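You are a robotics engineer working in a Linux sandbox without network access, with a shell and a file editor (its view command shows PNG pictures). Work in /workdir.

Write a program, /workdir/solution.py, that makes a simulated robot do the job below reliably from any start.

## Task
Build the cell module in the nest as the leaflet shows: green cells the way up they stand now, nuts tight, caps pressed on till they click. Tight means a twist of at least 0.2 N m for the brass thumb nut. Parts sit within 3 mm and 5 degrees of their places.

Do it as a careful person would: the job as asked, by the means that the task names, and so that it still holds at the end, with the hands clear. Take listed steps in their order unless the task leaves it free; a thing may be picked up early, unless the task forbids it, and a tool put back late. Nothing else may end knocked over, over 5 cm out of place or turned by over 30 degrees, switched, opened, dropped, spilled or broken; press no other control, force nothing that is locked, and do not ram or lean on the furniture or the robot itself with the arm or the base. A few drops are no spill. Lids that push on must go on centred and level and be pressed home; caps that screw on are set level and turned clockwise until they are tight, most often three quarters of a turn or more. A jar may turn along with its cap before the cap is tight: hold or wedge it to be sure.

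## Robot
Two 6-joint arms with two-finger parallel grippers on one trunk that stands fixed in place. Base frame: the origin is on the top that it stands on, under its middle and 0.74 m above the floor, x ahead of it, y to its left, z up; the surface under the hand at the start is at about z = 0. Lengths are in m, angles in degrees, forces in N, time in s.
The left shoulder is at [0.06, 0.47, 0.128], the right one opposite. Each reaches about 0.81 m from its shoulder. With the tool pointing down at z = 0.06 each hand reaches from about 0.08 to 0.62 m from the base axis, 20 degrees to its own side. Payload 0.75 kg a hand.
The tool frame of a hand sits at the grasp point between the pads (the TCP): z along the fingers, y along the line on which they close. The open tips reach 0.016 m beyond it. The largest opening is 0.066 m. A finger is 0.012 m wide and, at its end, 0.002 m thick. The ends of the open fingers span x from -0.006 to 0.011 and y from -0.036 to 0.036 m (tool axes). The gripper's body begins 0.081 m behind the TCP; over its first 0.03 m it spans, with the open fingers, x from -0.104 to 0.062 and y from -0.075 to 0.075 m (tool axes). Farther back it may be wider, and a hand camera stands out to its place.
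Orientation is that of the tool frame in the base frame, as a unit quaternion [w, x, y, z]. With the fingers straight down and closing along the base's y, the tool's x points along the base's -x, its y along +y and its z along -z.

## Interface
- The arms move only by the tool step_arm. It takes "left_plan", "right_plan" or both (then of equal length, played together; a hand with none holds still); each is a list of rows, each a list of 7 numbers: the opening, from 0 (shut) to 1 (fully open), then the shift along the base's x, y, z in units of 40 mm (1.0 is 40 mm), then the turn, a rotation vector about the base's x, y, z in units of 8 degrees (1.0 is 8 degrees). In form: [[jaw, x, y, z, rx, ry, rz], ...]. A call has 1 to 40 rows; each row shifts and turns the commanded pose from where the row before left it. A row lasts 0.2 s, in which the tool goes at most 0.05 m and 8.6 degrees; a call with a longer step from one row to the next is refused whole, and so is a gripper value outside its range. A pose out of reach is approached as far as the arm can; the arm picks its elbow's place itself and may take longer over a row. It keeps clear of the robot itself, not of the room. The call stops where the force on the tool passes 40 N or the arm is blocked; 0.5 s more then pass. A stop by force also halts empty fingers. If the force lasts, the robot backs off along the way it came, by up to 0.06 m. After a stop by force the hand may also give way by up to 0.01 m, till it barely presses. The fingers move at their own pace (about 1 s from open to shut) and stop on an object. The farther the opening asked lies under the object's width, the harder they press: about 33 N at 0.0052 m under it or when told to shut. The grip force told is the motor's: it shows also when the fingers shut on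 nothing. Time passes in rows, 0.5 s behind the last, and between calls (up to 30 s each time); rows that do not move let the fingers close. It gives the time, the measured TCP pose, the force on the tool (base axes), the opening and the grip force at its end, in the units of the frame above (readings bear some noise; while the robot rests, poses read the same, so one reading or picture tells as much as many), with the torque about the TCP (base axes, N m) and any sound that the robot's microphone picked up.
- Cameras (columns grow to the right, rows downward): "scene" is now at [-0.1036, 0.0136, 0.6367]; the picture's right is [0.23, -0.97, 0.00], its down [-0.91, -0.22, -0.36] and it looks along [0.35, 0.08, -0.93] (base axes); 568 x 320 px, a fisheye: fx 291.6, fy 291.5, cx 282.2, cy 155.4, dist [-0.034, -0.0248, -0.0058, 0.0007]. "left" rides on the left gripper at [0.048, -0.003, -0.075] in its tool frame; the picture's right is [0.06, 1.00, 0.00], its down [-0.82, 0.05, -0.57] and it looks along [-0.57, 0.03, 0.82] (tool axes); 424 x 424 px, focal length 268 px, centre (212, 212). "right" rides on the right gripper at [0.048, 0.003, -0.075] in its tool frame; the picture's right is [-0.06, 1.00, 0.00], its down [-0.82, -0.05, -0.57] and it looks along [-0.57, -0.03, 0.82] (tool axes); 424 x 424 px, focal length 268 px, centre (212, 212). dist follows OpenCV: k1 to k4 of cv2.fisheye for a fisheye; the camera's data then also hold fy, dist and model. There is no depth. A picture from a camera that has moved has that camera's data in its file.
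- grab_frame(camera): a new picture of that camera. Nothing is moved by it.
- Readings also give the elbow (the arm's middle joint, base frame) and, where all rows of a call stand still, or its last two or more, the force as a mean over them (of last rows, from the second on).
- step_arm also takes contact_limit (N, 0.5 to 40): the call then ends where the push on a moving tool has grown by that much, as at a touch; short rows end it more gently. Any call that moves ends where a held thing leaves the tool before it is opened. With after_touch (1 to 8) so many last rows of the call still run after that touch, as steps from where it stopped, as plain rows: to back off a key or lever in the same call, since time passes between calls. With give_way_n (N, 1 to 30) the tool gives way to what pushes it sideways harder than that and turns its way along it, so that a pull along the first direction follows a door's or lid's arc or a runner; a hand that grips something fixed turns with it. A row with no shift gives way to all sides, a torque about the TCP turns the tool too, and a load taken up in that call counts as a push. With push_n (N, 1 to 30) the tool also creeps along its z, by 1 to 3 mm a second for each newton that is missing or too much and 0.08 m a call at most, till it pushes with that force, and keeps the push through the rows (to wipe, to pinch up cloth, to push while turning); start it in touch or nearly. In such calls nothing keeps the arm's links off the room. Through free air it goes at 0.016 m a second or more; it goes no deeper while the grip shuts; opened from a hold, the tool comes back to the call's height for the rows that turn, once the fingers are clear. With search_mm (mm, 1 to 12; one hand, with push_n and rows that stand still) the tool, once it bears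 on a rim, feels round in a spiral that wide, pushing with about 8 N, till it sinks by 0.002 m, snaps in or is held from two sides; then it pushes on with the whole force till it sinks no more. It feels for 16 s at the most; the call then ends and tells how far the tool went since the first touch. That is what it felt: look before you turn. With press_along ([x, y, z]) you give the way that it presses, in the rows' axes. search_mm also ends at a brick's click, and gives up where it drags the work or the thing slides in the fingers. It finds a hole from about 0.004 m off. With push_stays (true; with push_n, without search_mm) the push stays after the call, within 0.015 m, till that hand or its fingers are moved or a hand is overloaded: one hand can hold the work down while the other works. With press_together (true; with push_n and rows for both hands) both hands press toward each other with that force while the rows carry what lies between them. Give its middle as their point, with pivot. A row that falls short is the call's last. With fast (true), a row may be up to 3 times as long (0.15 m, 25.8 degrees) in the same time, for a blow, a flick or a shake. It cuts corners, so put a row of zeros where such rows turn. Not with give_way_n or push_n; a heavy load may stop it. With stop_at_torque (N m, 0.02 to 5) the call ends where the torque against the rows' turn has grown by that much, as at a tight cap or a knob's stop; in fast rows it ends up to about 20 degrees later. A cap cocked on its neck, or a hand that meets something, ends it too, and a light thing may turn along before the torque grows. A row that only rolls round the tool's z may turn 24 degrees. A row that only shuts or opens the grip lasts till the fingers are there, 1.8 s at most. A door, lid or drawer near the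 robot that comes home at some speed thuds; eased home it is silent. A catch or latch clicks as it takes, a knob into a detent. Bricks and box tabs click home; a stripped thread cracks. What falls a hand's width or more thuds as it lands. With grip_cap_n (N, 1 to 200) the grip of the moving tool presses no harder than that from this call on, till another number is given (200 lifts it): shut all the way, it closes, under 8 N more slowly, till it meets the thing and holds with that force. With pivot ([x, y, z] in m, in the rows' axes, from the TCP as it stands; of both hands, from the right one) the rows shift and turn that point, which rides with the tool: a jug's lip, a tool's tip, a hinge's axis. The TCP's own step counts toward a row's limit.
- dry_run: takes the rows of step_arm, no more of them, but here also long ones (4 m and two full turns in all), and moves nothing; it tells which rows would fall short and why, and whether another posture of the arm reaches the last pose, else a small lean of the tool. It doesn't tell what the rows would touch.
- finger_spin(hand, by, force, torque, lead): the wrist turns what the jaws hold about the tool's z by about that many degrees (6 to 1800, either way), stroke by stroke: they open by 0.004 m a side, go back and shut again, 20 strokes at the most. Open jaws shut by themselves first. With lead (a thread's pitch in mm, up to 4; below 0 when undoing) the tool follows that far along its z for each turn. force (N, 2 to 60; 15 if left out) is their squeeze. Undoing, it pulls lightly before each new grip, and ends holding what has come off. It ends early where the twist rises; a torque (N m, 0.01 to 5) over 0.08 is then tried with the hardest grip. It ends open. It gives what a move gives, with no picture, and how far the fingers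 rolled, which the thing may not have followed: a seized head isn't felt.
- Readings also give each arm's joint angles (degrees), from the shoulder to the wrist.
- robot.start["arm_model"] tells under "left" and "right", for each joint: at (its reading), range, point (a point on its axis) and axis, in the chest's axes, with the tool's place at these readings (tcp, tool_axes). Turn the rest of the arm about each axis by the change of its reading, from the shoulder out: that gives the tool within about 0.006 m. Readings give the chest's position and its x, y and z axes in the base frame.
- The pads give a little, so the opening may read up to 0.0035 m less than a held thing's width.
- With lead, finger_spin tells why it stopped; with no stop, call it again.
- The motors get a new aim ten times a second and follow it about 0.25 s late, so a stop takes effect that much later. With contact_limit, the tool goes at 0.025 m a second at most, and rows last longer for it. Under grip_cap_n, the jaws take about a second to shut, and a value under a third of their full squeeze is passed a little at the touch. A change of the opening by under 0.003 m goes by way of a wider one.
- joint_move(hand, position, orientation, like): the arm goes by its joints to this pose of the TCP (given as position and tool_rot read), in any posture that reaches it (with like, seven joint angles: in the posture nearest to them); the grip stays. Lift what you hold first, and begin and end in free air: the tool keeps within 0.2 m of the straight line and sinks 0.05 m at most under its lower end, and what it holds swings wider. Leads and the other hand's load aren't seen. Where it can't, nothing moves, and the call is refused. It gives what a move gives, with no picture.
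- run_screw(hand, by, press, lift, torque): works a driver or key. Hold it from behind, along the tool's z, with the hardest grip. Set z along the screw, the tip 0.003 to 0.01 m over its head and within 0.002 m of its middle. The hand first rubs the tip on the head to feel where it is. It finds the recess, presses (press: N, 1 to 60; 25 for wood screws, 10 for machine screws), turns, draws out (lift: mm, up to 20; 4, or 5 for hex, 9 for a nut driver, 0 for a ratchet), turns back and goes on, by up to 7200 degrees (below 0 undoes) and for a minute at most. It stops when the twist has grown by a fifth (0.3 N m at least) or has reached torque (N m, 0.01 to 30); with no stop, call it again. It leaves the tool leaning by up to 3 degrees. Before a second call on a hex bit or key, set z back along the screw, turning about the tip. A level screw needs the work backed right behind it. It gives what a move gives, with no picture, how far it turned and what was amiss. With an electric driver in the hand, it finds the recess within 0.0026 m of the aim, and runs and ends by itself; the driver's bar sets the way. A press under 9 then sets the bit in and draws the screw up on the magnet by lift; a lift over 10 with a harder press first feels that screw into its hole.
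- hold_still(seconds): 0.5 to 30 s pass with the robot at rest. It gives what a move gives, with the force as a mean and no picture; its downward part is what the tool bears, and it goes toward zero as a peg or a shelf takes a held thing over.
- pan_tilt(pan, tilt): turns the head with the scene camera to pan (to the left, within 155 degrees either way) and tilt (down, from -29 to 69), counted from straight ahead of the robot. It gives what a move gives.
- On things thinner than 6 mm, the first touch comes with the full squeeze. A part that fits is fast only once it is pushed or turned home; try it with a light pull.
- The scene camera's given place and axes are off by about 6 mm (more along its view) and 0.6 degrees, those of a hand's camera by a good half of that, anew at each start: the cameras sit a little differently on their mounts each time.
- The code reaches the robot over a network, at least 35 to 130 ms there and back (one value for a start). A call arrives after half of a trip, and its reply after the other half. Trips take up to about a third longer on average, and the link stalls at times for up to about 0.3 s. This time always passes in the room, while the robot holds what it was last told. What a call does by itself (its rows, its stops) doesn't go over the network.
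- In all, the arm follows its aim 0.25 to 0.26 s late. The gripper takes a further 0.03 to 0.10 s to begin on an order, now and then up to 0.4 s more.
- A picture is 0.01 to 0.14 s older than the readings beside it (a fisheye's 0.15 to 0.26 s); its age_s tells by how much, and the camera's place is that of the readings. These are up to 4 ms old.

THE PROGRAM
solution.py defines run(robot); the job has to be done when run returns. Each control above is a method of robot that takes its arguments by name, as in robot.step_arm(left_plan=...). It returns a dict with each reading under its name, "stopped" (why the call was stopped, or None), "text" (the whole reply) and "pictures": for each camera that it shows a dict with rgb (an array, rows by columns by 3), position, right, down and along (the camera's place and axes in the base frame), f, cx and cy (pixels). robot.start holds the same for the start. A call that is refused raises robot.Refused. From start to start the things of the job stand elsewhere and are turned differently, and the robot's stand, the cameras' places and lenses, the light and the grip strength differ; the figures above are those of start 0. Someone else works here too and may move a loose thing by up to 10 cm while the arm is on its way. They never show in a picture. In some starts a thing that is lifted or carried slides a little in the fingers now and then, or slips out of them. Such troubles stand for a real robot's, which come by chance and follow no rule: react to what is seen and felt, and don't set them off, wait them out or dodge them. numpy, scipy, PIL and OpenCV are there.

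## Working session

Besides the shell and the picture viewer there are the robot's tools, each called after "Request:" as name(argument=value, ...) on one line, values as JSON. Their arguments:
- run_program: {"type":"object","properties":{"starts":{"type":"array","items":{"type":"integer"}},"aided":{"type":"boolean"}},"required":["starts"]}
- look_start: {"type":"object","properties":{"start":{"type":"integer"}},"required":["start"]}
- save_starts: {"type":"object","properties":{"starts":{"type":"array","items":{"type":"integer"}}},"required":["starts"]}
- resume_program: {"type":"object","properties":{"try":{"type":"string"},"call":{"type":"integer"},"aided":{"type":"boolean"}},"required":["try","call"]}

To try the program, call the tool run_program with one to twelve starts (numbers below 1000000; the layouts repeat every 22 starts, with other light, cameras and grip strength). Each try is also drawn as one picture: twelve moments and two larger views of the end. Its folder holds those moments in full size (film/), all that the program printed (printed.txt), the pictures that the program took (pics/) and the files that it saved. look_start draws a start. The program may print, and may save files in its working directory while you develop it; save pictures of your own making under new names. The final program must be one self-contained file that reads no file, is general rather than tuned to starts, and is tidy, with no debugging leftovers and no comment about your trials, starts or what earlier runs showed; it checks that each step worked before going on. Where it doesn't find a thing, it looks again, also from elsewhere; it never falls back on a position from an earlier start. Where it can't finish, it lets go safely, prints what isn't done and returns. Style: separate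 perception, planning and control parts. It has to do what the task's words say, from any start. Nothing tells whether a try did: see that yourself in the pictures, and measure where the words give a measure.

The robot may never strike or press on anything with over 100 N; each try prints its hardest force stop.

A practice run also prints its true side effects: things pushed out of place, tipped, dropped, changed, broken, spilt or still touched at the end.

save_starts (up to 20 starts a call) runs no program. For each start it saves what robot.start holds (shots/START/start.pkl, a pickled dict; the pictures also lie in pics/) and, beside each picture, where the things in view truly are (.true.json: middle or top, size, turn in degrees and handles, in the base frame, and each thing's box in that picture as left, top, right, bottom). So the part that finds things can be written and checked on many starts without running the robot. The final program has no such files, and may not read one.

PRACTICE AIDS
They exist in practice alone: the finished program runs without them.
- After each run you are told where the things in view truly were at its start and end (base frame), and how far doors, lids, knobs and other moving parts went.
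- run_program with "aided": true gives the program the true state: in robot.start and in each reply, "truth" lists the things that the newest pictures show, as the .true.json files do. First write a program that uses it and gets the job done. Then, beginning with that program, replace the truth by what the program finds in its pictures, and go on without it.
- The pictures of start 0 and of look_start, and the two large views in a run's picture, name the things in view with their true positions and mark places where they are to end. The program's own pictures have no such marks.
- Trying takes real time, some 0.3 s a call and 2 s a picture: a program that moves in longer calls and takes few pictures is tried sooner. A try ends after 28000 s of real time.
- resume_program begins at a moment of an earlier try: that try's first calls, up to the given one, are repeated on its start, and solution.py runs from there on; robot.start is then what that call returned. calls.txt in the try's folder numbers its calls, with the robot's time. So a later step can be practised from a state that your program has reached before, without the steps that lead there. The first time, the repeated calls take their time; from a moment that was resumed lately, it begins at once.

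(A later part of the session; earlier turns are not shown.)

```bash
cd /workdir; cat src/20_shapes.py src/40_bench.py
```

```text
# ======================================================================================
# The shapes of the things
# ======================================================================================

# An edge is sought where a mix of red, green and blue falls. "either" takes a rise as well, and
# "any" takes every change of colour.
HUES = {"light": (1 / 3, 1 / 3, 1 / 3), "dark": (-1 / 3, -1 / 3, -1 / 3), "any": (0, 0, 0),
        "either": (1 / 3, 1 / 3, 1 / 3), "green": (-0.5, 1, -0.5), "blue": (-1, 0, 1),
        "brass": (0.5, 0.5, -1), "copper": (1, 0, -1), "red": (1, -0.5, -0.5)}
HUE_NAMES = list(HUES)
HUE_MIXES = np.array(list(HUES.values()), np.float32)

# The columns of a table of edge samples. A sample is seen while its front face is turned
# towards the camera and its back face away; OUT points to the side where its hue falls.
# A sample with a RADIUS lies on a rod's axis and stands for the rod's left or right side.
POINT, ALONG, OUT, FRONT, BACK = (slice(3 * k, 3 * k + 3) for k in range(5))
HUE, RADIUS, OWNER = 15, 16, 17


def samples(points, along, out, front, back, hue, radius=0.0):
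    columns = np.broadcast_arrays(points, along, out, front, back)
    return np.column_stack([*columns, np.tile((HUE_NAMES.index(hue), radius, 0), (len(points), 1))])


def points_along(a, b, spacing):
    count = max(2, round(length(b - a) / spacing))
    return a + (np.arange(count)[:, None] + 0.5) / count * (b - a)


def outline(points, along, one, other, hue):
    """The edge between two faces, seen while it is on the thing's outline."""
    return np.vstack([samples(points, along, one + other, one, other, hue),
                      samples(points, along, one + other, other, one, hue)])


def slab_outline(long, wide, zs, hue, spacing=6.0):
    half = np.array([long, wide, zs[1] - zs[0]]) / 2
    tables = []
    for along, one, other in ((X, Y, Z), (Y, Z, X), (Z, X, Y)):
        if along @ half > spacing:
            for a, b in itertools.product((-1, 1), repeat=2):
                middle = (a * one + b * other) * half + Z * np.mean(zs)
                points = points_along(middle - along * half, middle + along * half, spacing)
                tables.append(outline(points, along, a * one, b * other, hue))
    return np.vstack(tables)


def top_border(long, wide, z, hue, out=1, wall=0, spacing=6.0):
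    """A rectangle on a top face. With a wall that faces outwards (1) or inwards (-1) below
    it, only the sides whose wall is turned away are used."""
    half = np.array([long, wide, 0]) / 2
    tables = []
    for along, side in ((X, Y), (X, -Y), (Y, X), (Y, -X)):
        middle = side * half + Z * z
        points = points_along(middle - along * half, middle + along * half, spacing)
        tables.append(samples(points, along, out * side, Z, wall * side if wall else -Z, hue))
    return np.vstack(tables)


def ring(centre, radius, hue, out=1, wall=0, face=Z, count=16):
    """A circle on a flat face, with the same options as top_border."""
    radial = spokes(count)
    return samples(centre + radius * radial, np.cross(Z, radial), out * radial, face,
                   wall * radial if wall else -face, hue)


def rim(centre, radius, face, hue, count=20):
    """The rim at the end of a cylinder, seen where it is on the outline."""
    radial = spokes(count)
    return outline(centre + radius * radial, np.cross(Z, radial), face, radial, hue)


def rod(x, radius, zs, hue, spacing=3.0):
    """The two sides of an upright cylinder."""
    points = points_along(np.array([x, 0, zs[0]]), np.array([x, 0, zs[1]]), spacing)
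    return np.vstack([samples(points, Z, Z, Z, Z, hue, side * radius) for side in (-1, 1)])


class Shape:
    """Convex solids, a table of edge samples, and the tint by which the thing is known.
    Details, if there are any, take the place of the edges in views from close by."""

    def __init__(self, solids, edges=(), tint=None, details=()):
        self.solids, self.tint = solids, tint
        self.edges = np.vstack([np.zeros((0, OWNER + 1)), *edges])
        self.details = np.vstack(details) if details else self.edges
        self.planes = np.array([solid.planes for solid in solids])
        self.centres = np.array([solid.centre for solid in solids])
        self.radii = np.array([solid.radius for solid in solids])
        self.corners = np.vstack([solid.corners for solid in solids])
        self.centre, self.height = self.centres[0], self.corners[:, 2].max()

    def points(self):
        return surface(self.solids, 12.0)

    def hull_normals(self):
        return ConvexHull(self.corners).equations[:, :3]


class Thing:
    """A shape at a pose. Its origin is the middle of its underside."""

    def __init__(self, name, shape, pose):
        self.name, self.shape, self.pose = name, shape, pose

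    @property
    def centre(self):
        return carry(self.pose, self.shape.centre)

    @property
    def corners(self):
        return carry(self.pose, self.shape.corners)

    @property
    def tilt(self):
        return angle_between(self.pose[:3, 2], Z)

    @property
    def resting_axes(self):
        """The axes once the thing lies on the side of its hull that is most nearly down."""
        normals = self.shape.hull_normals @ self.pose[:3, :3].T
        return turn_onto(normals[normals[:, 2].argmin()], -Z) @ self.pose[:3, :3]

    def at(self, pose):
        return Thing(self.name, self.shape, pose)

    def laid(self, spot, axes):
        """The thing with these axes, its middle over a spot, and its lowest point as high as that."""
        lowest = (self.shape.corners @ axes[2]).min()
        return self.at(frame((spot - axes @ self.shape.centre) * (1, 1, 0) + Z * (spot[2] - lowest), axes))


NEST_FLOOR, NEST_TOP = 12.0, 22.0
CARRIER_LONG, CARRIER_WIDE, CARRIER_TOP, POCKET_FLOOR = 190.0, 58.0, 30.0, 4.0
STUD_X, STUD_SHOULDER, STUD_TOP = 84.0, 59.0, 85.0
PLATE_TOP, PIN_X, PIN_TOP = 10.0, 12.0, 17.0
CELL_RADIUS, CELL_TOP = 9.2, 65.0
BAR_LONG, BAR_WIDE, BAR_TOP = 92.0, 22.0, 3.0
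BAR_STUD_X, BAR_PIN_X, POST_X, POST_RADIUS, POST_FOOT, POST_TOP = 35.0, -37.0, -13.0, 5.0, 9.0, 21.0
NUT_RADIUS, NUT_TOP, HUB_RADIUS, HUB_TOP = 13.0, 14.2, 6.0, 4.4
CAP_RADIUS, CAP_SHOULDER, CAP_TOP = 9.0, 15.5, 17.8
POCKETS = [((k - 2.5) * 22.0 + row * 5.5, row * 12.5) for row in (1, -1) for k in range(6)]


def nest_shape():
    walls = [block((-106, 106), (side * 30, side * 40), (NEST_FLOOR, NEST_TOP)) for side in (-1, 1)]
    ends = [block((side * 96, side * 106), (-40, 40), (NEST_FLOOR, NEST_TOP)) for side in (-1, 1)]
    return Shape([slab(250, 105, (0, NEST_FLOOR)), *walls, *ends],
                 [top_border(212.4, 80.2, NEST_TOP, "light", wall=1),
                  top_border(192.2, 60.5, NEST_TOP, "light", out=-1, wall=-1),
                  top_border(250.5, 105.1, 11.5, "either", wall=1)], "grey")


def rest_shape():
    ribs = [block((x - 4, x + 4), (-40, 40), (6, 14)) for x in (-73, -1)]
    return Shape([slab(250, 90, (0, 6)), *ribs], [slab_outline(250.9, 90.7, (0, 5.8), "blue")], "blue")


def leaflet_shape():
    """The leaning board with the leaflet. Its origin is the middle of its front foot."""
    slope = np.array([0, 0.51, 0.86])
    foot = samples(points_along(-210 * X, 210 * X, 10.0) + Z, X, -Y, Z, -Z, "light")
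    sides = [samples(side * 210 * X + points_along(0 * slope, 60 * slope, 4.0), slope, side * X, Z, -Z, "light")
             for side in (-1, 1)]
    corners = [side * 212 * X + corner for side in (-1, 1) for corner in (0 * Y, 175 * Y, 340 * slope)]
    return Shape([Solid(corners)], [foot, *sides], "grey")


def carrier_shape():
    posts = [drum(6.4, (CARRIER_TOP, STUD_SHOULDER), x) for x in (-STUD_X, STUD_X)]
    studs = [drum(3.0, (STUD_SHOULDER, STUD_TOP), x) for x in (-STUD_X, STUD_X)]
    mouths = [ring(np.array([x, y, CARRIER_TOP]), 10.9, "light", count=12) for x, y in POCKETS]
    border = slab_outline(CARRIER_LONG, CARRIER_WIDE, (0, CARRIER_TOP), "dark")
    return Shape([slab(CARRIER_LONG, CARRIER_WIDE, (0, CARRIER_TOP)), *posts, *studs], [border], "dark",
                 [border, *(mouth[np.abs(mouth[:, OUT] @ X) < 0.9] for mouth in mouths)])


def plate_shape():
    pins = [drum(2.0, (PLATE_TOP, PIN_TOP), x) for x in (-PIN_X, PIN_X)]
    return Shape([slab(CARRIER_LONG, CARRIER_WIDE, (0, PLATE_TOP)), *pins],
                 [slab_outline(CARRIER_LONG, CARRIER_WIDE, (0, PLATE_TOP), "dark", 4.0)], "dark")


def cell_shape():
    top, sides = CELL_TOP * Z, (3, CELL_TOP - 3)
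    edges = [rim(0 * Z, CELL_RADIUS, -Z, "green"), rim(top, CELL_RADIUS, Z, "green"),
             ring(top, 6.45, "either", out=-1), rod(0, CELL_RADIUS, sides, "green")]
    details = [rim(0 * Z, 9.3, -Z, "green", 32), rim(0 * Z, 8.9, -Z, "light", 32), rim(top - 0.3 * Z, 8.9, Z, "either", 32),
               ring(top, 6.45, "either", out=-1, count=24), rod(0, 9.4, sides, "green"), rod(0, CELL_RADIUS, sides, "either")]
    return Shape([drum(CELL_RADIUS, (0, CELL_TOP))], edges, "green", details)


def bar_flanks():
    """The long borders of a bar's two narrow sides, seen from nearly straight before them."""
    tables = []
    for side, (z, out) in itertools.product((-Y, Y), ((0, -Z), (BAR_TOP, Z))):
        points = points_along(-BAR_LONG / 2 * X, BAR_LONG / 2 * X, 3.0) + side * BAR_WIDE / 2 + Z * z
        tables.append(samples(points, X, out, 0.2 * side - out, -0.8 * side - out, "light"))
    return np.vstack(tables)


def bar_shape(hue):
    solids = [slab(BAR_LONG, BAR_WIDE, (0, BAR_TOP)), drum(8.0, (BAR_TOP, POST_FOOT), POST_X),
              drum(POST_RADIUS, (POST_FOOT, POST_TOP), POST_X)]
    edges = [ring(np.array([x, 0, BAR_TOP]), radius, "light" if hue == "either" else hue, out=-1, count=12)
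             for x, radius in ((BAR_STUD_X, 3.3), (BAR_PIN_X, 2.4))]
    edges += [rim(np.array([POST_X, 0, POST_TOP - 0.7]), POST_RADIUS, Z, "either", 12),
              rod(POST_X, POST_RADIUS, (POST_FOOT, POST_TOP - 2), "either", 1.5)]
    if hue == "copper":
        return Shape(solids, [slab_outline(BAR_LONG, BAR_WIDE, (0, BAR_TOP), hue, 3.0), *edges], hue)
    top, underside = (top_border(BAR_LONG, BAR_WIDE, z, hue, spacing=3.0) for z in (BAR_TOP, 0))
    underside[:, FRONT.start:BACK.stop] *= -1
    return Shape(solids, [top, underside, bar_flanks(), *edges], "grey")


def nut_shape():
    return Shape([drum(NUT_RADIUS, (HUB_TOP, NUT_TOP)), drum(HUB_RADIUS, (0, HUB_TOP))],
                 [rim(HUB_TOP * Z, NUT_RADIUS, -Z, "brass", 28), rim(NUT_TOP * Z, NUT_RADIUS, Z, "brass", 28),
                  ring(NUT_TOP * Z, 3.4, "dark", count=12), ring(0 * Z, 3.4, "dark", face=-Z, count=12),
                  rod(0, NUT_RADIUS, (HUB_TOP + 1, NUT_TOP - 1), "brass"), rim(0 * Z, HUB_RADIUS, -Z, "either", 12)], "brass")


def cap_shape(tint):
    def contour(hue, count):
        return [rim(0 * Z, CAP_RADIUS, -Z, hue, count), rim(CAP_SHOULDER * Z, CAP_RADIUS, Z, hue, count),
                rod(0, CAP_RADIUS, (1, CAP_SHOULDER - 1), hue, 2.0)]

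    details = [*contour("any", 28), ring(CAP_TOP * Z, 6.8, "any", count=20), *(contour(tint, 28) if tint == "red" else [])]
    return Shape([drum(CAP_RADIUS, (0, CAP_TOP))], contour(tint, 20), tint, details)


SHAPES = {"nest": nest_shape(), "rest": rest_shape(), "leaflet": leaflet_shape(), "carrier": carrier_shape(),
          "rack": Shape([slab(180, 137, (0, 21))], [slab_outline(178, 135, (0, 20.5), "dark")], "dark"),
          "plate": plate_shape(), "cell": cell_shape(), "nut": nut_shape(),
          "copper bar": bar_shape("copper"), "aluminium bar": bar_shape("either"),
          "red cap": cap_shape("red"), "black cap": cap_shape("dark")}
FIXTURES = ("nest", "rest", "rack", "leaflet")


def make(name, pose):
    return Thing(name, SHAPES[name], pose)


def edge_table(things, close=False):
    """The edge samples of several things in the base frame."""
    tables = []
    for number, thing in enumerate(things):
        table = (thing.shape.details if close else thing.shape.edges).copy()
        table[:, :HUE] = (table[:, :HUE].reshape(-1, 3) @ thing.pose[:3, :3].T).reshape(-1, HUE)
        table[:, POINT] += thing.pose[:3, 3]
        table[:, OWNER] = number
        tables.append(table)
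    return np.vstack(tables)


def facing_edges(table, eye):
    """The samples of a table that are turned towards an eye."""
    sight = eye - table[:, POINT]
    facing = (dot(sight, table[:, FRONT]) > 0.08 * length(sight)) & (dot(sight, table[:, BACK]) < 0)
    towards = sight - dot(sight, table[:, ALONG])[:, None] * table[:, ALONG]
    rods = (table[:, RADIUS] != 0) & (length(towards) > np.maximum(0.12 * length(sight), 1.3 * np.abs(table[:, RADIUS])))
    sides, towards = table[rods], towards[rods]
    share = sides[:, RADIUS, None] / length(towards)[:, None]
    sideways = np.sign(share) * np.cross(sides[:, ALONG], unit(towards))
    sides[:, OUT] = np.abs(share) * unit(towards) + np.sqrt(1 - share ** 2) * sideways
    sides[:, POINT] += np.abs(sides[:, RADIUS, None]) * sides[:, OUT]
    return np.vstack([table[facing], sides])


# ======================================================================================
# Perception: what is known of the bench
# ======================================================================================

# How many things there are of each name, and the credibility that a find must have.
STOCK = {"rack": (1, 0.15), "carrier": (1, 0.45), "plate": (1, 0.45), "cell": (12, 0.3), "nut": (2, 0.3),
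         "red cap": (1, 0.25), "copper bar": (1, 0.4), "aluminium bar": (1, 0.45), "black cap": (1, 0.45)}
ROUND = ("cell", "nut", "red cap", "black cap")
SCENE_SPREAD = np.array([4, 4, 6, 0.5, 0.5, 0.5])

# The marks of a cap's open end, a cell's flat end and a nut's hub end are higher than these.
OPEN_END_MARK, FLAT_END_MARK, HUB_END_MARK = 0.36, -0.15, 0.15


def upright_guess(thing, spread):
    """A thing that seems to stand on the bench is put level on it; others may still tilt."""
    if thing.tilt < 6 and abs(thing.pose[2, 3]) < 2.5:
        thing.pose = level(*thing.pose[:2, 3], 0, yaw_of(thing.pose[:3, 0]))
        return sliding(thing, spread, spread)
    return Guess(thing, (spread, spread, 1, 2, 2, spread))


class Bench:
    """The things that have been found. Some are fitted in the module, and of some round ones
    it is unsure which end is which. Lost things are kept for their last place. Hops counts, by
    name, how often things were put down on the bench since the last part was fitted."""

    def __init__(self):
        self.things, self.module, self.unsure, self.lost = list(STANDS), [], set(), []
        self.flat_end_up, self.hops = True, collections.Counter()

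    def named(self, *names):
        return [thing for thing in self.things if thing.name in names]

    def loose(self, *names):
        return [thing for thing in self.named(*names or STOCK)
                if thing not in self.module and thing.name not in FIXTURES]

    def without(self, *things):
        return [thing for thing in self.things if thing not in things]

    def missing(self):
        return [name for name, (count, _) in STOCK.items() if len(self.named(name)) < count]

    def forget(self, thing):
        if thing in self.things:
            self.things.remove(thing)
            self.lost.append(thing)

    def find_nest(self, overview):
        """Finds the nest and the rest behind it in the head camera's view."""
        finder = Finder([overview])
        found = [thing for name in ("nest", "rest") for thing in recognise(finder, name, STANDS, 0.1)[:1]]
        if len(found) == 2:
            adjust([overview], [sliding(thing) for thing in found], [], (3, 3, 2, 2), view_spread=SCENE_SPREAD)
            self.things = [*STANDS, *found]
        return len(found) == 2

    def calibrate(self, overview, views, models):
        """Finds the errors of the arms from their views of the blue rest, and then of the nest too."""
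        marks = nest, rest = self.named("nest", "rest")
        showing = [view for view in views if len(view.edges_in_sight(edge_table([rest]), Obstacles([]))[0]) > 25]
        for model in models:
            adjust([view for view in showing if view.model is model], [sliding(rest, 0.1, 0.1)], [],
                   (60, 50, 40, 30, 20, 15, 10, 7, 5, 3), [model])
        trials = [nest.at(nudged(nest.pose, np.array([x, y, 0, 0, 0, yaw])))
                  for x, y, yaw in itertools.product((-7, -3.5, 0, 3.5, 7), (-5, 0, 5), (-1.5, 0, 1.5))]
        fit(showing, [sliding(trial, 5, 2) for trial in trials], [], (4, 3, 2))
        nest.pose = trials[agreement(showing, trials, [])[0].argmax()].pose
        adjust(showing, [sliding(mark, 5, 1) for mark in marks], marks, (4, 3, 3, 2, 2), models)
        adjust([overview], [sliding(mark, 0.01, 0.01) for mark in marks], [], (4, 3, 2, 2), view_spread=SCENE_SPREAD)
        for view in views:
            view.update()

    def concord(self, views, models):
        """The share of the things' edges that an arm's views confirm, for the arm where it is least."""
        things = self.named("nest", "rest") + self.loose()
        results = (agreement([view for view in views if view.model is model], things, self.things) for model in models)
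        return min(np.average(shares, weights=seen + 1e-6) for shares, seen in results)

    def take_first_stock(self, overview, views, models):
        """Seeks all things, and sharpens their poses and the arm models together. If the models
        were poor before that, the things are sought afresh."""
        for _ in range(3):
            self.things, self.unsure = self.without(*self.named(*STOCK)), set()
            self.take_stock([overview, *views])
            sharp = self.concord(views, models) > 0.72
            guesses = [upright_guess(thing, 4) for thing in self.named("nest", "rest") + self.loose()]
            adjust(views, guesses, self.things, (16, 13, 10, 8, 6, 5, 4, 3, 2, 2), models)
            if sharp:
                break

    def find_leaflet(self, views):
        rest = self.named("rest")[0].pose[:2, 3]
        finder = Finder(views, Chart(rest + (60, -400), rest + (260, 400), 2))
        self.things += recognise(finder, "leaflet", self.things, 0.15)[:1]

    def add(self, thing):
        self.things.append(thing)
        if thing.name in ROUND:
            self.unsure.add(thing)

    def take_stock(self, views, area=BENCH, floor=0.0):
        """Seeks the missing things in some views."""
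        finder = Finder(views, area, floor)
        for name, (count, least) in STOCK.items():
            while name in self.missing() and (found := recognise(finder, name, self.things, least)):
                for thing in found[:count - len(self.named(name))]:
                    self.add(thing)

    def note_way_up(self, views):
        """Takes the cells that stand now to be the right way up, and notes the look of their tops."""
        standing = [cell for cell in self.named("cell") if cell.tilt < 15]
        marks = [end_marks(views, cell, self.without(cell)) for cell in standing]
        self.flat_end_up = sum((mark[1] - FLAT_END_MARK) * weight[1] for mark, weight in marks) >= 0
        self.unsure -= set(standing)

    def tell_ends(self, thing, views):
        """Turns an unsure thing end for end if the views call for it. Tells whether it was turned."""
        marks, weights = end_marks(views, thing, self.without(thing))
        if thing.name == "cell":
            like_top = marks - FLAT_END_MARK if self.flat_end_up else FLAT_END_MARK - marks
        else:
            like_top = (HUB_END_MARK if thing.name == "nut" else OPEN_END_MARK) - marks
        vote = weights * like_top @ (-1, 1)
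        if abs(vote) > 0.08:
            self.unsure.discard(thing)
        if vote < -0.08:
            thing.pose = thing.pose @ frame(thing.shape.height * Z, turn(Y * 180))
        return vote < -0.08

    def forget_vanished(self, views):
        """Forgets the loose things whose tint the views do not show where it should be."""
        for thing in self.loose():
            near = [view for view in views if length(view.eye - thing.centre) < 400]
            shown = body_shown(near, thing, Obstacles(self.without(thing)))
            if len(shown) >= 16 and np.mean(shown) < 0.08:
                self.forget(thing)

    def confirm(self, thing, views):
        """Sharpens a thing's pose in some views, and tells whether it is still there."""
        others = self.without(thing)
        trials = [thing.at(shifted(thing.pose, offset)) for offset in (0 * X, *5 * spokes(4))]
        trials.append(at_rest(thing, Terrain(others, thing.centre)))
        fit(views, [upright_guess(trial, 4) for trial in trials], others, (12, 8, 5, 3, 2, 2))
        scores = conformity(views, trials, others)
        best = trials[0] if scores[0] > scores.max() - 0.08 else trials[scores.argmax()]
        thing.pose = shifted(best.pose, Z * max(0, -best.corners[:, 2].min()))
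        return scores.max() > 0.36

    def find_over(self, thing, goal, highest, views, hiding=()):
        """Finds a thing in a goal pose, or stuck at most so high above it, straight or askew.
        Gives its credibility there."""
        heights = np.arange(0, highest, 3.5)
        straight = [thing.at(shifted(goal, Z * height)) for height in heights]
        askew = [thing.at(nudged(goal, np.append(Z * height, 6 * axis))) for height in heights[1::2] for axis in spokes(6)]
        trials, scene = straight + askew, [*self.without(thing), *hiding]
        fit(views, [Guess(trial, (1, 1, 4, 1.5, 1.5, 1) if trial in straight else (3, 3, 3, 5, 5, 4), frame(trial.centre))
                    for trial in trials], scene, (8, 6, 4, 3, 2, 2))
        scores = credibility(views, trials, scene)
        best = np.argmax(scores - np.append(0.003 * heights, np.full(len(askew), 0.09)))
        thing.pose = trials[best].pose
        return scores[best]

    def find_held(self, view, thing, in_hand):
        """Finds a thing in the fingers, where it may have slid or swung from its last pose in the
        hand. Gives its pose in the hand and the share of its edges that the view confirms."""
        pads = view.tool @ frame((PAD_X, 0, TIP - 6))
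        spread = (0.6, 0.4, 0.6, 0.5, 2, 6 if thing.name.endswith("bar") else 0.8)
        changes = list(itertools.product((0, -3, 3, -7, 6, 10), (0, -5, 5, -11, 11, -18, 18)))
        trials = [thing.at(nudged(pads, np.append(-slide * Z, swing * pads[:3, 1])) @ inverse(pads) @ view.tool @ in_hand)
                  for slide, swing in changes]
        near, scene = [view.between_fingers()], [view.fingers, *self.without(thing)]
        fit(near, [Guess(trial, spread, pads) for trial in trials], scene, (9, 6, 4, 3, 2, 2))
        shares = agreement(near, trials, scene)[0]
        best = np.argmax(shares - np.abs(changes) @ (0.012, 0.004))
        thing.pose = trials[best].pose
        return inverse(view.tool) @ thing.pose, shares[best]

    def find_module(self, view):
        """Sharpens the pose of a close view, and that of the module by its carrier or, later, its plate."""
        marks = [part for part in self.module if part.name in ("carrier", "plate")][-1:] + self.named("nest", "rest")
        before = marks[0].pose
        guesses = [sliding(mark, 0.05, 0.02) if mark.name in FIXTURES else sliding(mark, 0.5, 0.3) for mark in marks]
        adjust([view], guesses, self.things, (6, 4, 3, 2, 2), view_spread=3 * VIEW_SPREAD)
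        for part in set(self.module) - set(marks):
            part.pose = marks[0].pose @ inverse(before) @ part.pose
```

```bash
cd /workdir; cat src/45_planning.py src/48_seats.py
```

```text
# ======================================================================================
# Planning: clearances, grips and ways
# ======================================================================================

# Grades of room round the fingers: their gap to the thing, their margin to others, the cost.
ROOM = ((7.0, 4.5, 0.0), (4.5, 3.0, 0.7), (2.5, 1.5, 3.0))
BODY_MARGIN, BODY_CLEARANCE, TIP_CLEARANCE = 10.5, 4.0, 1.2
HOVER_RISE, HOVER_CLEARANCE = 45.0, 18.0
HOP_COST = 5.0
LEG_SHIFT, LEG_TURN = 32.0, 6.0
SIGHT_ANGLE = 21.0

# The robot keeps a hand out of about these balls on its stand's axis: height and radius.
STAND_BALLS = ((0, 132), (167, 32))


def finger_points(heights, spacing):
    """Points round both fingers at these tool z, and the side (1 or -1) of each."""
    sections = np.array([(z, *xs, *ys) for z, xs, ys in FINGER[::-1]])
    points = []
    for z in heights:
        x0, x1, y0, y1 = (np.interp(z, sections[:, 0], column) for column in sections.T[1:])
        xs, ys = (np.linspace(a, b, 1 + math.ceil((b - a) / spacing)) for a, b in ((x0, x1), (y0, y1)))
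        points += [(x, y, z) for x in xs for y in ys if x in (x0, x1) or y in (y0, y1)]
    return np.vstack([points, np.multiply(points, (1, -1, 1))]), np.repeat([1, -1], len(points))


TIP_POINTS = finger_points((16, 13, 10, 6, 1, -5, -12, -20, -28), 6.5)
ROOT_POINTS = finger_points((-40, -52, -64), 15.0)
PALM_POINTS = surface(PALM, 17.0)
FOREARM_POINTS = surface(FOREARM_SHAPE.solids, 25.0)


def opened(fingers, openings):
    points, sides = fingers
    return points + np.multiply.outer(np.multiply.outer(openings, sides / 2), Y)


def hand_points(opening):
    return np.vstack([opened(TIP_POINTS, opening), opened(ROOT_POINTS, opening), PALM_POINTS])


@functools.cache
def hand_tree(opening):
    return KDTree(hand_points(opening))


def stand_gap(model, tools, opening):
    """For some tool poses, how far the hand is outside the room that is kept free round its stand."""
    gaps = []
    for z, radius in STAND_BALLS:
        middles = np.einsum("ni,nij->nj", (*model.shoulder[:2], z) - tools[:, :3, 3], tools[:, :3, :3])
        gaps.append(hand_tree(opening).query(middles, distance_upper_bound=radius + 30)[0] - radius)
    return np.min(gaps, axis=0)


def hovering(pose, points, terrain):
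    """The pose raised until the points are well clear of everything."""
    return shifted(pose, Z * max(HOVER_RISE, HOVER_CLEARANCE - terrain.clearance(pose, points, BODY_MARGIN)))


class Grips:
    """Ways to hold a thing: tool poses in its frame, with the width between the pads, a cost,
    and by how much the line of closing may slope."""

    def __init__(self, tools, widths, costs, slopes):
        self.tools, self.widths, self.costs, self.slopes = map(np.array, (tools, widths, costs, slopes))


def pinches(name):
    """Where a thing may be pinched: the point, the line of closing, the width, how far the
    fingertips reach beyond the point, and a cost."""
    if name == "cell":
        return [(z * Z, Y, 2 * CELL_RADIUS, beyond, cost) for z, beyond, cost in
                ((56, 9, 0), (59, 6, 0.5), (59, 4, 3), (45, 6, 2), (33, 6, 2), (12, 6, 3), (33, 3, 5))]
    if name == "nut":
        return [(z * Z, Y, 2 * NUT_RADIUS, beyond, cost) for z, beyond, cost in ((9, 5, 0), (10, 3.5, 1.5), (9, 2, 4))]
    if name.endswith("cap"):
        return [(z * Z, Y, 2 * CAP_RADIUS, beyond, cost) for z, beyond, cost in ((11, 6, 0), (12, 3.5, 0.7), (7, 3.5, 1))]
    if name == "carrier":
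        return (slab_pinches((0, -12, 12, -28, 28, -50, 50), CARRIER_WIDE, ((23, 7, 0),))
                + edge_pinches((0,), CARRIER_WIDE, CARRIER_TOP))
    if name == "plate":
        return (slab_pinches((0, -12, 12, -28, 28, -50, 50, -75, 75), CARRIER_WIDE, ((6, 3.5, 0), (7.5, 3, 1), (4, 3.5, 1)))
                + edge_pinches((0, -40, 40), CARRIER_WIDE, PLATE_TOP))
    posts = [(POST_X * X + z * Z, turn(Z * yaw) @ Y, 2 * POST_RADIUS, beyond, cost + abs(math.sin(math.radians(yaw))))
             for yaw in range(0, 360, 15) for z, beyond, cost in ((17.5, 4.5, 0), (19, 3.5, 0.7))]
    return (posts + slab_pinches((8, -30, 30), BAR_WIDE, ((2.5, 3, 3), (1, 2, 4)))
            + edge_pinches((8, -30, 30), BAR_WIDE, BAR_TOP))


def slab_pinches(xs, wide, depths):
    return [(x * X + z * Z, side * Y, wide, beyond, cost + abs(x) / 12)
            for x in xs for side in (-1, 1) for z, beyond, cost in depths]


def edge_pinches(xs, wide, thick):
    """Pinches across the thickness of a slab, for when it stands on a long edge."""
    return [(np.array([x, edge * (wide / 2 - 4), thick / 2]), side * Z, thick, 4, 4 + abs(x) / 12)
            for x in xs for edge in (-1, 1) for side in (-1, 1)]


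@functools.cache
def grips_of(name):
    """The grips from all sides at which the hand is clear of the thing itself. Those at which
    the fingers would catch on it if they came a little too low cost more."""
    own, grips = Obstacles([make(name, np.eye(4))]), []
    for point, closing, width, beyond, cost in pinches(name):
        fingers = opened(TIP_POINTS, width + 2)
        body = np.vstack([opened(ROOT_POINTS, width + 7), PALM_POINTS])
        across = -Y * np.sign(point[1]) if closing[2] else -Z
        for spin in np.arange(-40, 41, 20) if closing[2] else np.arange(-180, 180, 7.5 if name in ROUND else 10):
            approach = turn(closing * spin) @ across
            tool = frame(point, np.column_stack([np.cross(closing, approach), closing, approach]))
            tool = tool @ frame((0 if name == "nut" else -PAD_X, 0, beyond - TIP))
            if own.gaps(carry(tool, fingers), 3).min() > 0.3 and own.gaps(carry(tool, body), 9).min() > 8:
                catching = own.gaps(carry(tool, fingers) + 3 * across, 3).min() < 0.3
                grips.append((tool, width, cost + 2 * catching, 48 if closing[2] else 33))
    return Grips(*zip(*grips))


def likenesses(name, pose):
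    """The poses in which a thing looks and fits the same as in this one."""
    if name in ROUND:
        across = np.cross(Z, pose[:3, 2])
        spin = yaw_of(across @ pose[:3, :3]) if length(across) > 0.05 else 0
        return np.array([pose @ level(0, 0, 0, spin + yaw) for yaw in range(0, 360, 15)])
    return np.array([pose @ level(0, 0, 0, yaw) for yaw in ((0,) if name.endswith("bar") else (0, 180))])


def posture_cost(model, tools, rises, opening=FULL_OPENING):
    """How awkward some tool poses are for an arm that must also hover above them."""
    above = tools.copy()
    above[:, 2, 3] += rises
    joints = model.joints(above)
    costs = (2.5 * ramp(joints[:, 2], 70, 28) ** 2 + ramp(joints[:, 4], 45, 15) + ramp(joints[:, 4], 105, 122)
             + (joints[:, 3] / 110) ** 2 + (joints[:, 5] / 190) ** 4)
    gaps = np.min([stand_gap(model, poses, opening) for poses in (tools, (tools + above) / 2, above)], axis=0)
    costs += np.where(gaps > -14, 12 * ramp(gaps, 16, -14) ** 1.5, np.inf)
    for pose in model.shunned:
        alike = np.einsum("nij,ij->n", tools[:, :3, :3], pose[:3, :3]) > 1 + 2 * math.cos(math.radians(25))
        costs += 2.5 * (alike & (length(tools[:, :2, 3] - pose[:2, 3]) < 50))
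    steady = np.abs(joints - model.joints(tools)).max(1) < 45
    return np.where(model.reaches(tools) & model.reaches(above) & steady, costs, np.inf)


class Site:
    """A thing's pose, and for each arm and grip what it costs to hold the thing there."""

    def __init__(self, name, poses, grips, others, models, most_lean=82):
        self.poses, self.grips = poses, grips
        tools = poses[:, None] @ grips.tools
        lean, roll = angle_between(tools[..., :3, 2], -Z), np.abs(angle_between(tools[..., :3, 1], Z) - 90)
        usable = (lean < most_lean) & (roll < grips.slopes)
        usable[usable] = np.any([model.reaches(tools[usable]) for model in models], axis=0)
        self.gaps, costs = np.zeros(usable.shape), np.full((len(models), *usable.shape), np.inf)
        if usable.any():
            terrain = Terrain(others, poses[0, :3, 3])
            widths = np.broadcast_to(grips.widths, usable.shape)[usable]
            self.gaps[usable], room, rises = self.room(terrain, tools[usable], widths)
            rises = np.maximum(rises, hovering(poses[0], SHAPES[name].points, terrain)[2, 3] - poses[0, 2, 3])
            common = room + (lean[usable] / 40) ** 2 + np.minimum(roll[usable] / 8, 2.2) ** 2
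            opening = min(round(np.median(widths)) + 14, FULL_OPENING)
            for number, model in enumerate(models):
                costs[number][usable] = common + posture_cost(model, tools[usable], rises, opening)
        self.best, self.costs = costs.argmin(1), costs.min(1) + grips.costs / 2

    @staticmethod
    def room(terrain, tools, widths):
        """For each tool pose: the fingers' gap, the cost of the room there, and the rise to hover."""
        body = np.minimum(terrain.clearance(tools, PALM_POINTS, BODY_MARGIN),
                          terrain.clearance(tools, opened(ROOT_POINTS, widths + 8), BODY_MARGIN))
        gaps, costs = np.zeros(len(tools)), np.full(len(tools), np.inf)
        for gap, margin, cost in ROOM:
            rest = np.flatnonzero(np.isinf(costs) & (body > BODY_CLEARANCE))
            fingers = opened(TIP_POINTS, np.minimum(widths[rest] + 2 * gap, FULL_OPENING))
            free = rest[terrain.clearance(tools[rest], fingers, margin) > TIP_CLEARANCE]
            gaps[free], costs[free] = gap, cost
        lowest = np.minimum(body, terrain.clearance(tools, opened(TIP_POINTS, widths + 8), BODY_MARGIN))
        return gaps, costs + ramp(body, 20, BODY_CLEARANCE), np.maximum(HOVER_RISE, HOVER_CLEARANCE - lowest)

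    def choice(self, arm, grip):
        """The likeness of the pose that suits an arm and a grip, and the fingers' opening there."""
        best = self.best[arm, grip]
        return self.poses[best], min(self.grips.widths[grip] + 2 * self.gaps[best, grip], FULL_OPENING)


class Move:
    """One carry of a thing, from a site to another, and the cost of the route that it begins."""

    def __init__(self, thing, source, target, cost, final):
        costs = source.costs + target.costs
        self.arm, grip = np.unravel_index(costs.argmin(), costs.shape)
        self.thing, self.cost, self.final = thing, cost, final
        self.grip, self.width = source.grips.tools[grip], source.grips.widths[grip]
        self.start, self.opening = source.choice(self.arm, grip)
        self.end, self.release = target.choice(self.arm, grip)


def free_spots(things, radius, count):
    """Places on the bench with room for a thing, the most central first."""
    terrain = Terrain(things)
    room = cv2.distanceTransform((terrain.heights == 0).astype(np.uint8), cv2.DIST_L2, 5) * terrain.chart.step
    places = terrain.chart.points(0)
    within = (places[..., 0] > 50 + radius / 2) & (places[..., 0] < 440) & (np.abs(places[..., 1] + 50) < 330)
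    scores = np.minimum(room - radius, 45) / 45 - length((places - (170, 0, 0)) * (0.7, 1, 1)) / 350 + 2
    found = peaks(np.where(within & (room > radius + 12), scores, 0)[None], terrain.chart, 0, 75)
    return [np.array([x, y, 0]) for _, _, x, y in found[:count]]


def resting_poses(thing, others):
    """Poses in which a thing can be put down on the bench for a new grip. A flat thing that has
    to be turned over may be let go on an edge, from where it tips onto its underside."""
    ways_up = [np.eye(3)]
    if thing.tilt > 45:
        ways_up.append(thing.resting_axes)
        if thing.name in ROUND:
            ways_up.append(on_its_side(0))
        else:
            ways_up += [turn(axis * tilt) for axis in (X, -X, Y, -Y) for tilt in (35, 52)]
    ways_up = [turn(Z * yaw) @ axes for axes in ways_up
               for yaw in range(0, 360, 360 if thing.name in ROUND and abs(axes[2, 2]) > 0.99 else 45)]
    radius = length((thing.shape.corners - thing.shape.centre) * (1, 1, thing.tilt > 45)).max()
    spots = free_spots(others, radius, max(3, 40 // (len(ways_up) + 3)))
    return [thing.laid(spot, axes).pose for spot in spots for axes in ways_up]


def plan_rest(load, others, model):
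    """The pose in which an arm best puts down its load, and the fingers' opening there."""
    thing = load.thing
    grips, stable = Grips([inverse(load.in_hand)], [load.opening + 1], [0], [60]), resting_poses(thing, others)
    for poses in (stable, [thing.laid(pose[:3, 3] * (1, 1, 0), thing.pose[:3, :3]).pose for pose in stable]):
        sites = [Site(thing.name, likenesses(thing.name, pose), grips, others, [model]) for pose in poses]
        usable = [site for site in sites if site.costs.min() < np.inf]
        if usable:
            return min(usable, key=lambda site: site.costs.min()).choice(0, 0)
    return None


def plan_move(bench, things, goal, models, to_come=()):
    """The first carry of the cheapest route that takes one of the things to the goal, if need be
    by way of the bench. Without a goal, it ends upright on the bench, clear also of the things to
    come. Hops that leave a thing the same way up cost more each time, so that they come to an end."""
    name, grips = things[0].name, grips_of(things[0].name)

    def site(pose, others, **options):
        return Site(name, likenesses(name, pose), grips, others, models, **options)

    def best_move(targets, remaining):
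        costs = np.array([target.costs.ravel() for target in targets])
        routes = np.array([(costs + source.costs.ravel()).min(1) + remaining for source in sources])
        first, second = np.unravel_index(routes.argmin(), routes.shape)
        return Move(things[first], sources[first], targets[second], routes.min(), targets[second] in seats)

    sources = [site(thing.pose, bench.without(thing)) for thing in things]
    if min(source.costs.min() for source in sources) == np.inf:
        return None
    seats = [] if goal is None else [site(goal, bench.without(things[0]), most_lean=52 if name == "cell" else 36)]
    moves = [best_move(seats, 0)] if seats else []
    if not moves or moves[0].cost > 1.6 * HOP_COST:
        awkward = max(things, key=lambda thing: thing.tilt)
        others = [*bench.without(awkward), *to_come]
        stops = [site(pose, others) for pose in resting_poses(awkward, [*bench.things, *to_come])]
        same_way_up = np.array([abs(angle_between(stop.poses[0, :3, 2], Z) - awkward.tilt) < 20 for stop in stops])
        moves += [best_move(stops, remaining_costs(stops, seats) + 1.5 * bench.hops[name] * same_way_up)] if stops else []
    return min((move for move in moves if move.cost < np.inf), key=lambda move: move.cost, default=None)


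def remaining_costs(stops, seats):
    """For each stop on the bench, the cost of getting the thing upright and from there into its seat."""
    tilts = np.array([angle_between(stop.poses[0, :3, 2], Z) for stop in stops])
    costs, tipping = np.array([stop.costs.ravel() for stop in stops]), (tilts > 1) & (tilts < 60)
    remaining = np.where(tilts < 60, tilts / 15, np.inf)
    for seat in seats:
        remaining = HOP_COST + np.where(tipping, remaining + 1, (costs + seat.costs.ravel()).min(1))
    for _ in range(2):
        onward = (costs + (costs + remaining[:, None]).min(0)).min(1) + HOP_COST
        remaining = np.where(tipping, remaining, np.minimum(remaining, onward))
    return remaining


def plan_reach(point, models):
    """The arm and the tool pose that best reach straight down to a point."""
    tools = np.array([frame(point, tool_axes(heading)) for heading in range(0, 360, 15)])
    costs = np.array([posture_cost(model, tools, HOVER_RISE) for model in models])
    arm, best = np.unravel_index(costs.argmin(), costs.shape)
    return arm, tools[best]


def plan_look(place, sights, things, models):
    """The arm and the tool pose from which a hand camera best sees a place, past its fingers.
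    Each sight is a heading, a tilt from the vertical, a distance and a cost. None if none will do."""
    terrain, obstacles, options = Terrain(things), Obstacles(things), []
    for (heading, tilt, distance, cost), (number, model) in itertools.product(sights, enumerate(models)):
        eye = place - distance * tool_axes(heading, tilt)[:, 2]
        tool = frame(eye, tool_axes(heading, tilt - SIGHT_ANGLE)) @ frame(-model.mount[:3, 3])
        if terrain.clearance(tool, hand_points(FULL_OPENING), BODY_MARGIN) > HOVER_CLEARANCE:
            cost += posture_cost(model, tool[None], 10)[0] + 3 * obstacles.hide(eye, place[None])[0]
            options.append((cost, number, tool))
    cost, number, tool = min(options, key=lambda option: option[0], default=(np.inf, 0, None))
    return (number, tool) if cost < np.inf else None


def sights_round(heading, distance):
    return [(heading + aside, tilt, distance, abs(aside) / 60 + abs(tilt - 28) / 30)
            for aside in range(-40, 41, 20) for tilt in (-15, 5, 18, 28)]


def sights_of_end(outward):
    """Sights of a face that looks along this direction."""
    sights = [(heading, tilt, distance) for heading in yaw_of(-outward) + np.arange(0, 360, 30)
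              for tilt in (15, 35, 50, 62) for distance in (150, 190, 240)]
    return [(*sight, 4 + 600 * tool_axes(*sight[:2])[:, 2] @ outward / sight[2]) for sight in sights]


def joint_leg(model, start, end):
    """Joint angles from start (left out) to end, in steps that fit into rows."""
    poses = [model.nominal(start + share * (end - start)) for share in np.linspace(0, 1, 7)]
    steps = np.array([step_between(a, b) for a, b in zip(poses, poses[1:])])
    count = max(1, math.ceil(6 * max(length(steps[:, :3]).max() / LEG_SHIFT, length(steps[:, 3:]).max() / LEG_TURN)))
    return np.linspace(start, end, count + 1)[1:]


def raised(model, joints, rise):
    """The joints with the tool higher: straight up if that is in reach, else by the shoulder."""
    pose = model.tool(joints)
    if model.reaches(shifted(pose, Z * rise)) and rise < 120:
        return model.joints(shifted(pose, Z * rise))
    radius = max(250, length(pose[:2, 3] - model.shoulder[:2]))
    return joints - np.eye(6)[1] * min(math.degrees(rise / radius), joints[1] - JOINT_LOW[1] - 5)


def plan_way(model, start, end, terrain, points):
    """Legs of joint angles on which the points (in the tool's frame) and the forearm pass
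    over the terrain, as low as they can; None if there is no such way."""
    if np.isnan(end).any():
        return None
    lowest = [carry(model.tool(joints), points)[:, 2].min() for joints in (start, end)]
    near = length(model.tool(start)[:2, 3] - model.tool(end)[:2, 3]) < 60
    for height in (0 if near else 80, 100, 125, 160, 200, 270, 350):
        stops = [start, *(raised(model, joints, height - low) if height > low + 2 else joints
                          for joints, low in zip((start, end), lowest)), end]
        across = np.linspace(stops[1], stops[2], 3 * len(joint_leg(model, stops[1], stops[2])) + 1)
        tools, forearms = np.array([(model.tool(joints), model.links(joints)[1]) for joints in across]).swapaxes(0, 1)
        if (terrain.clearance(tools, points, BODY_MARGIN).min() > 11
                and terrain.clearance(forearms, FOREARM_POINTS, 2 * BODY_MARGIN).min() > 11):
            return [joint_leg(model, a, b) for a, b in zip(stops, stops[1:]) if a is not b]
    return None


# ======================================================================================
# Planning: the module as the leaflet shows it
# ======================================================================================


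class Seat:
    """A place in the module: the part's pose in the frame of what bears it, the height above that
    pose at which it first meets something, the height at which it is let go, by how much it may
    stand proud after that, and how far to the side it may seem to be when it is let go."""

    def __init__(self, name, bearer, pose, mouth, release=0.0, proud=4.2, play=7.0):
        self.name, self.bearer, self.pose = name, bearer, pose
        self.mouth, self.release, self.proud, self.play = mouth, release, proud, play

    def goal(self, bench):
        return bench.named(self.bearer)[0].pose @ self.pose

    def holds(self, bench, thing):
        misses = thing.corners - thing.at(like_pose(thing, self.goal(bench), thing.pose)).corners
        return (thing.name == self.name and length(misses[:, :2]).max() < 4
                and misses[:, 2].mean() < self.proud and np.ptp(misses[:, 2]) < 5)


PLATE_Z, BAR_Z = STUD_SHOULDER, STUD_SHOULDER + PLATE_TOP
BAR_X, NUT_Z, CAP_Z = STUD_X - BAR_STUD_X, BAR_Z + BAR_TOP, BAR_Z + POST_FOOT
SEATS = [Seat("carrier", "nest", level(0, 0, NEST_FLOOR), NEST_TOP - NEST_FLOOR),
         *(Seat("cell", "carrier", level(x, y, POCKET_FLOOR), CARRIER_TOP - POCKET_FLOOR, 15, 6) for x, y in POCKETS),
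         Seat("plate", "carrier", level(0, 0, PLATE_Z), STUD_TOP - PLATE_Z),
         Seat("copper bar", "carrier", level(-BAR_X, 0, BAR_Z, 180), STUD_TOP - BAR_Z),
         Seat("aluminium bar", "carrier", level(BAR_X, 0, BAR_Z), STUD_TOP - BAR_Z),
         *(Seat("nut", "carrier", level(x, 0, NUT_Z), STUD_TOP - NUT_Z, 7.5, 12.5, 2) for x in (-STUD_X, STUD_X)),
         Seat("black cap", "carrier", level(-BAR_X - POST_X, 0, CAP_Z), POST_TOP - POST_FOOT, 0, 4.5),
         Seat("red cap", "carrier", level(BAR_X + POST_X, 0, CAP_Z), POST_TOP - POST_FOOT, 0, 4.5)]


def like_pose(thing, goal, like):
    """The pose that is as good as the goal for a thing, and is turned most like a given one."""
    if thing.name in ROUND:
        upright = turn_onto(like[:3, 2], goal[:3, 2]) @ like[:3, :3]
        return frame(goal[:3, 3], upright)
    return min(likenesses(thing.name, goal), key=lambda pose: length(step_between(pose, like)))


def reaching_over(thing, others, margin=0.0, depth=0.0):
    """Those of the others that reach over a thing, or at most so deep into it."""
    terrain, found = Terrain([thing], thing.centre), []
    for other in others:
        points = carry(other.pose, other.shape.points)
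        heights = terrain.height(points, margin)
        if ((heights > 0) & (points[:, 2] > heights - depth)).any():
            found.append(other)
    return found


def topmost(thing, bench):
    """The thing itself or, if others lie on it, the one that has to be taken off first."""
    pile = [thing]
    while above := reaching_over(pile[-1], [other for other in bench.loose() if other not in pile]):
        pile.append(above[0])
    return pile[-1]


def finished_module(bench):
    carrier = make("carrier", SEATS[0].goal(bench))
    return [carrier, *(make(seat.name, carrier.pose @ seat.pose) for seat in SEATS[1:])]


def hemmed_in(bench, models):
    """The loose parts that would be hard to grip once the module stands in the nest."""
    fixed = bench.without(*bench.loose()) + finished_module(bench)
    return [thing for thing in bench.loose() if thing.name != "carrier"
            and Site(thing.name, likenesses(thing.name, thing.pose), grips_of(thing.name), fixed, models).costs.min() > 5]


def plan_clearing(bench, things, models):
    """A carry that takes the first of the things that can be moved to a free place."""
    moves = (plan_move(bench, [topmost(thing, bench)], None, models, finished_module(bench)) for thing in things)
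    return next(filter(None, moves), None)


def plan_for_seat(bench, seat, models):
    """The next carry towards filling a seat. It may clear away what would be hemmed in, or what
    lies in the seat, on the part, or too close beside it."""
    part = make(seat.name, seat.goal(bench))
    blockers = reaching_over(part, bench.loose(), 1.5, 2 * part.shape.centre[2] + 2)
    wanted = blockers or bench.loose(seat.name)
    ready = [thing for thing in wanted
             if thing.name == seat.name and topmost(thing, bench) is thing and set(blockers) <= {thing}]
    gaps = {thing: Obstacles(wanted).gaps(thing.corners, 40).min() for thing in bench.loose() if thing not in ready}
    goal, neighbours = shifted(part.pose, Z * seat.release), sorted((thing for thing in gaps if gaps[thing] < 40), key=gaps.get)
    return (not bench.module and plan_clearing(bench, hemmed_in(bench, models), models)
            or ready and plan_move(bench, ready, goal, models)
            or plan_clearing(bench, neighbours, models)
            or plan_move(bench, wanted[:1], None if blockers else goal, models))
```

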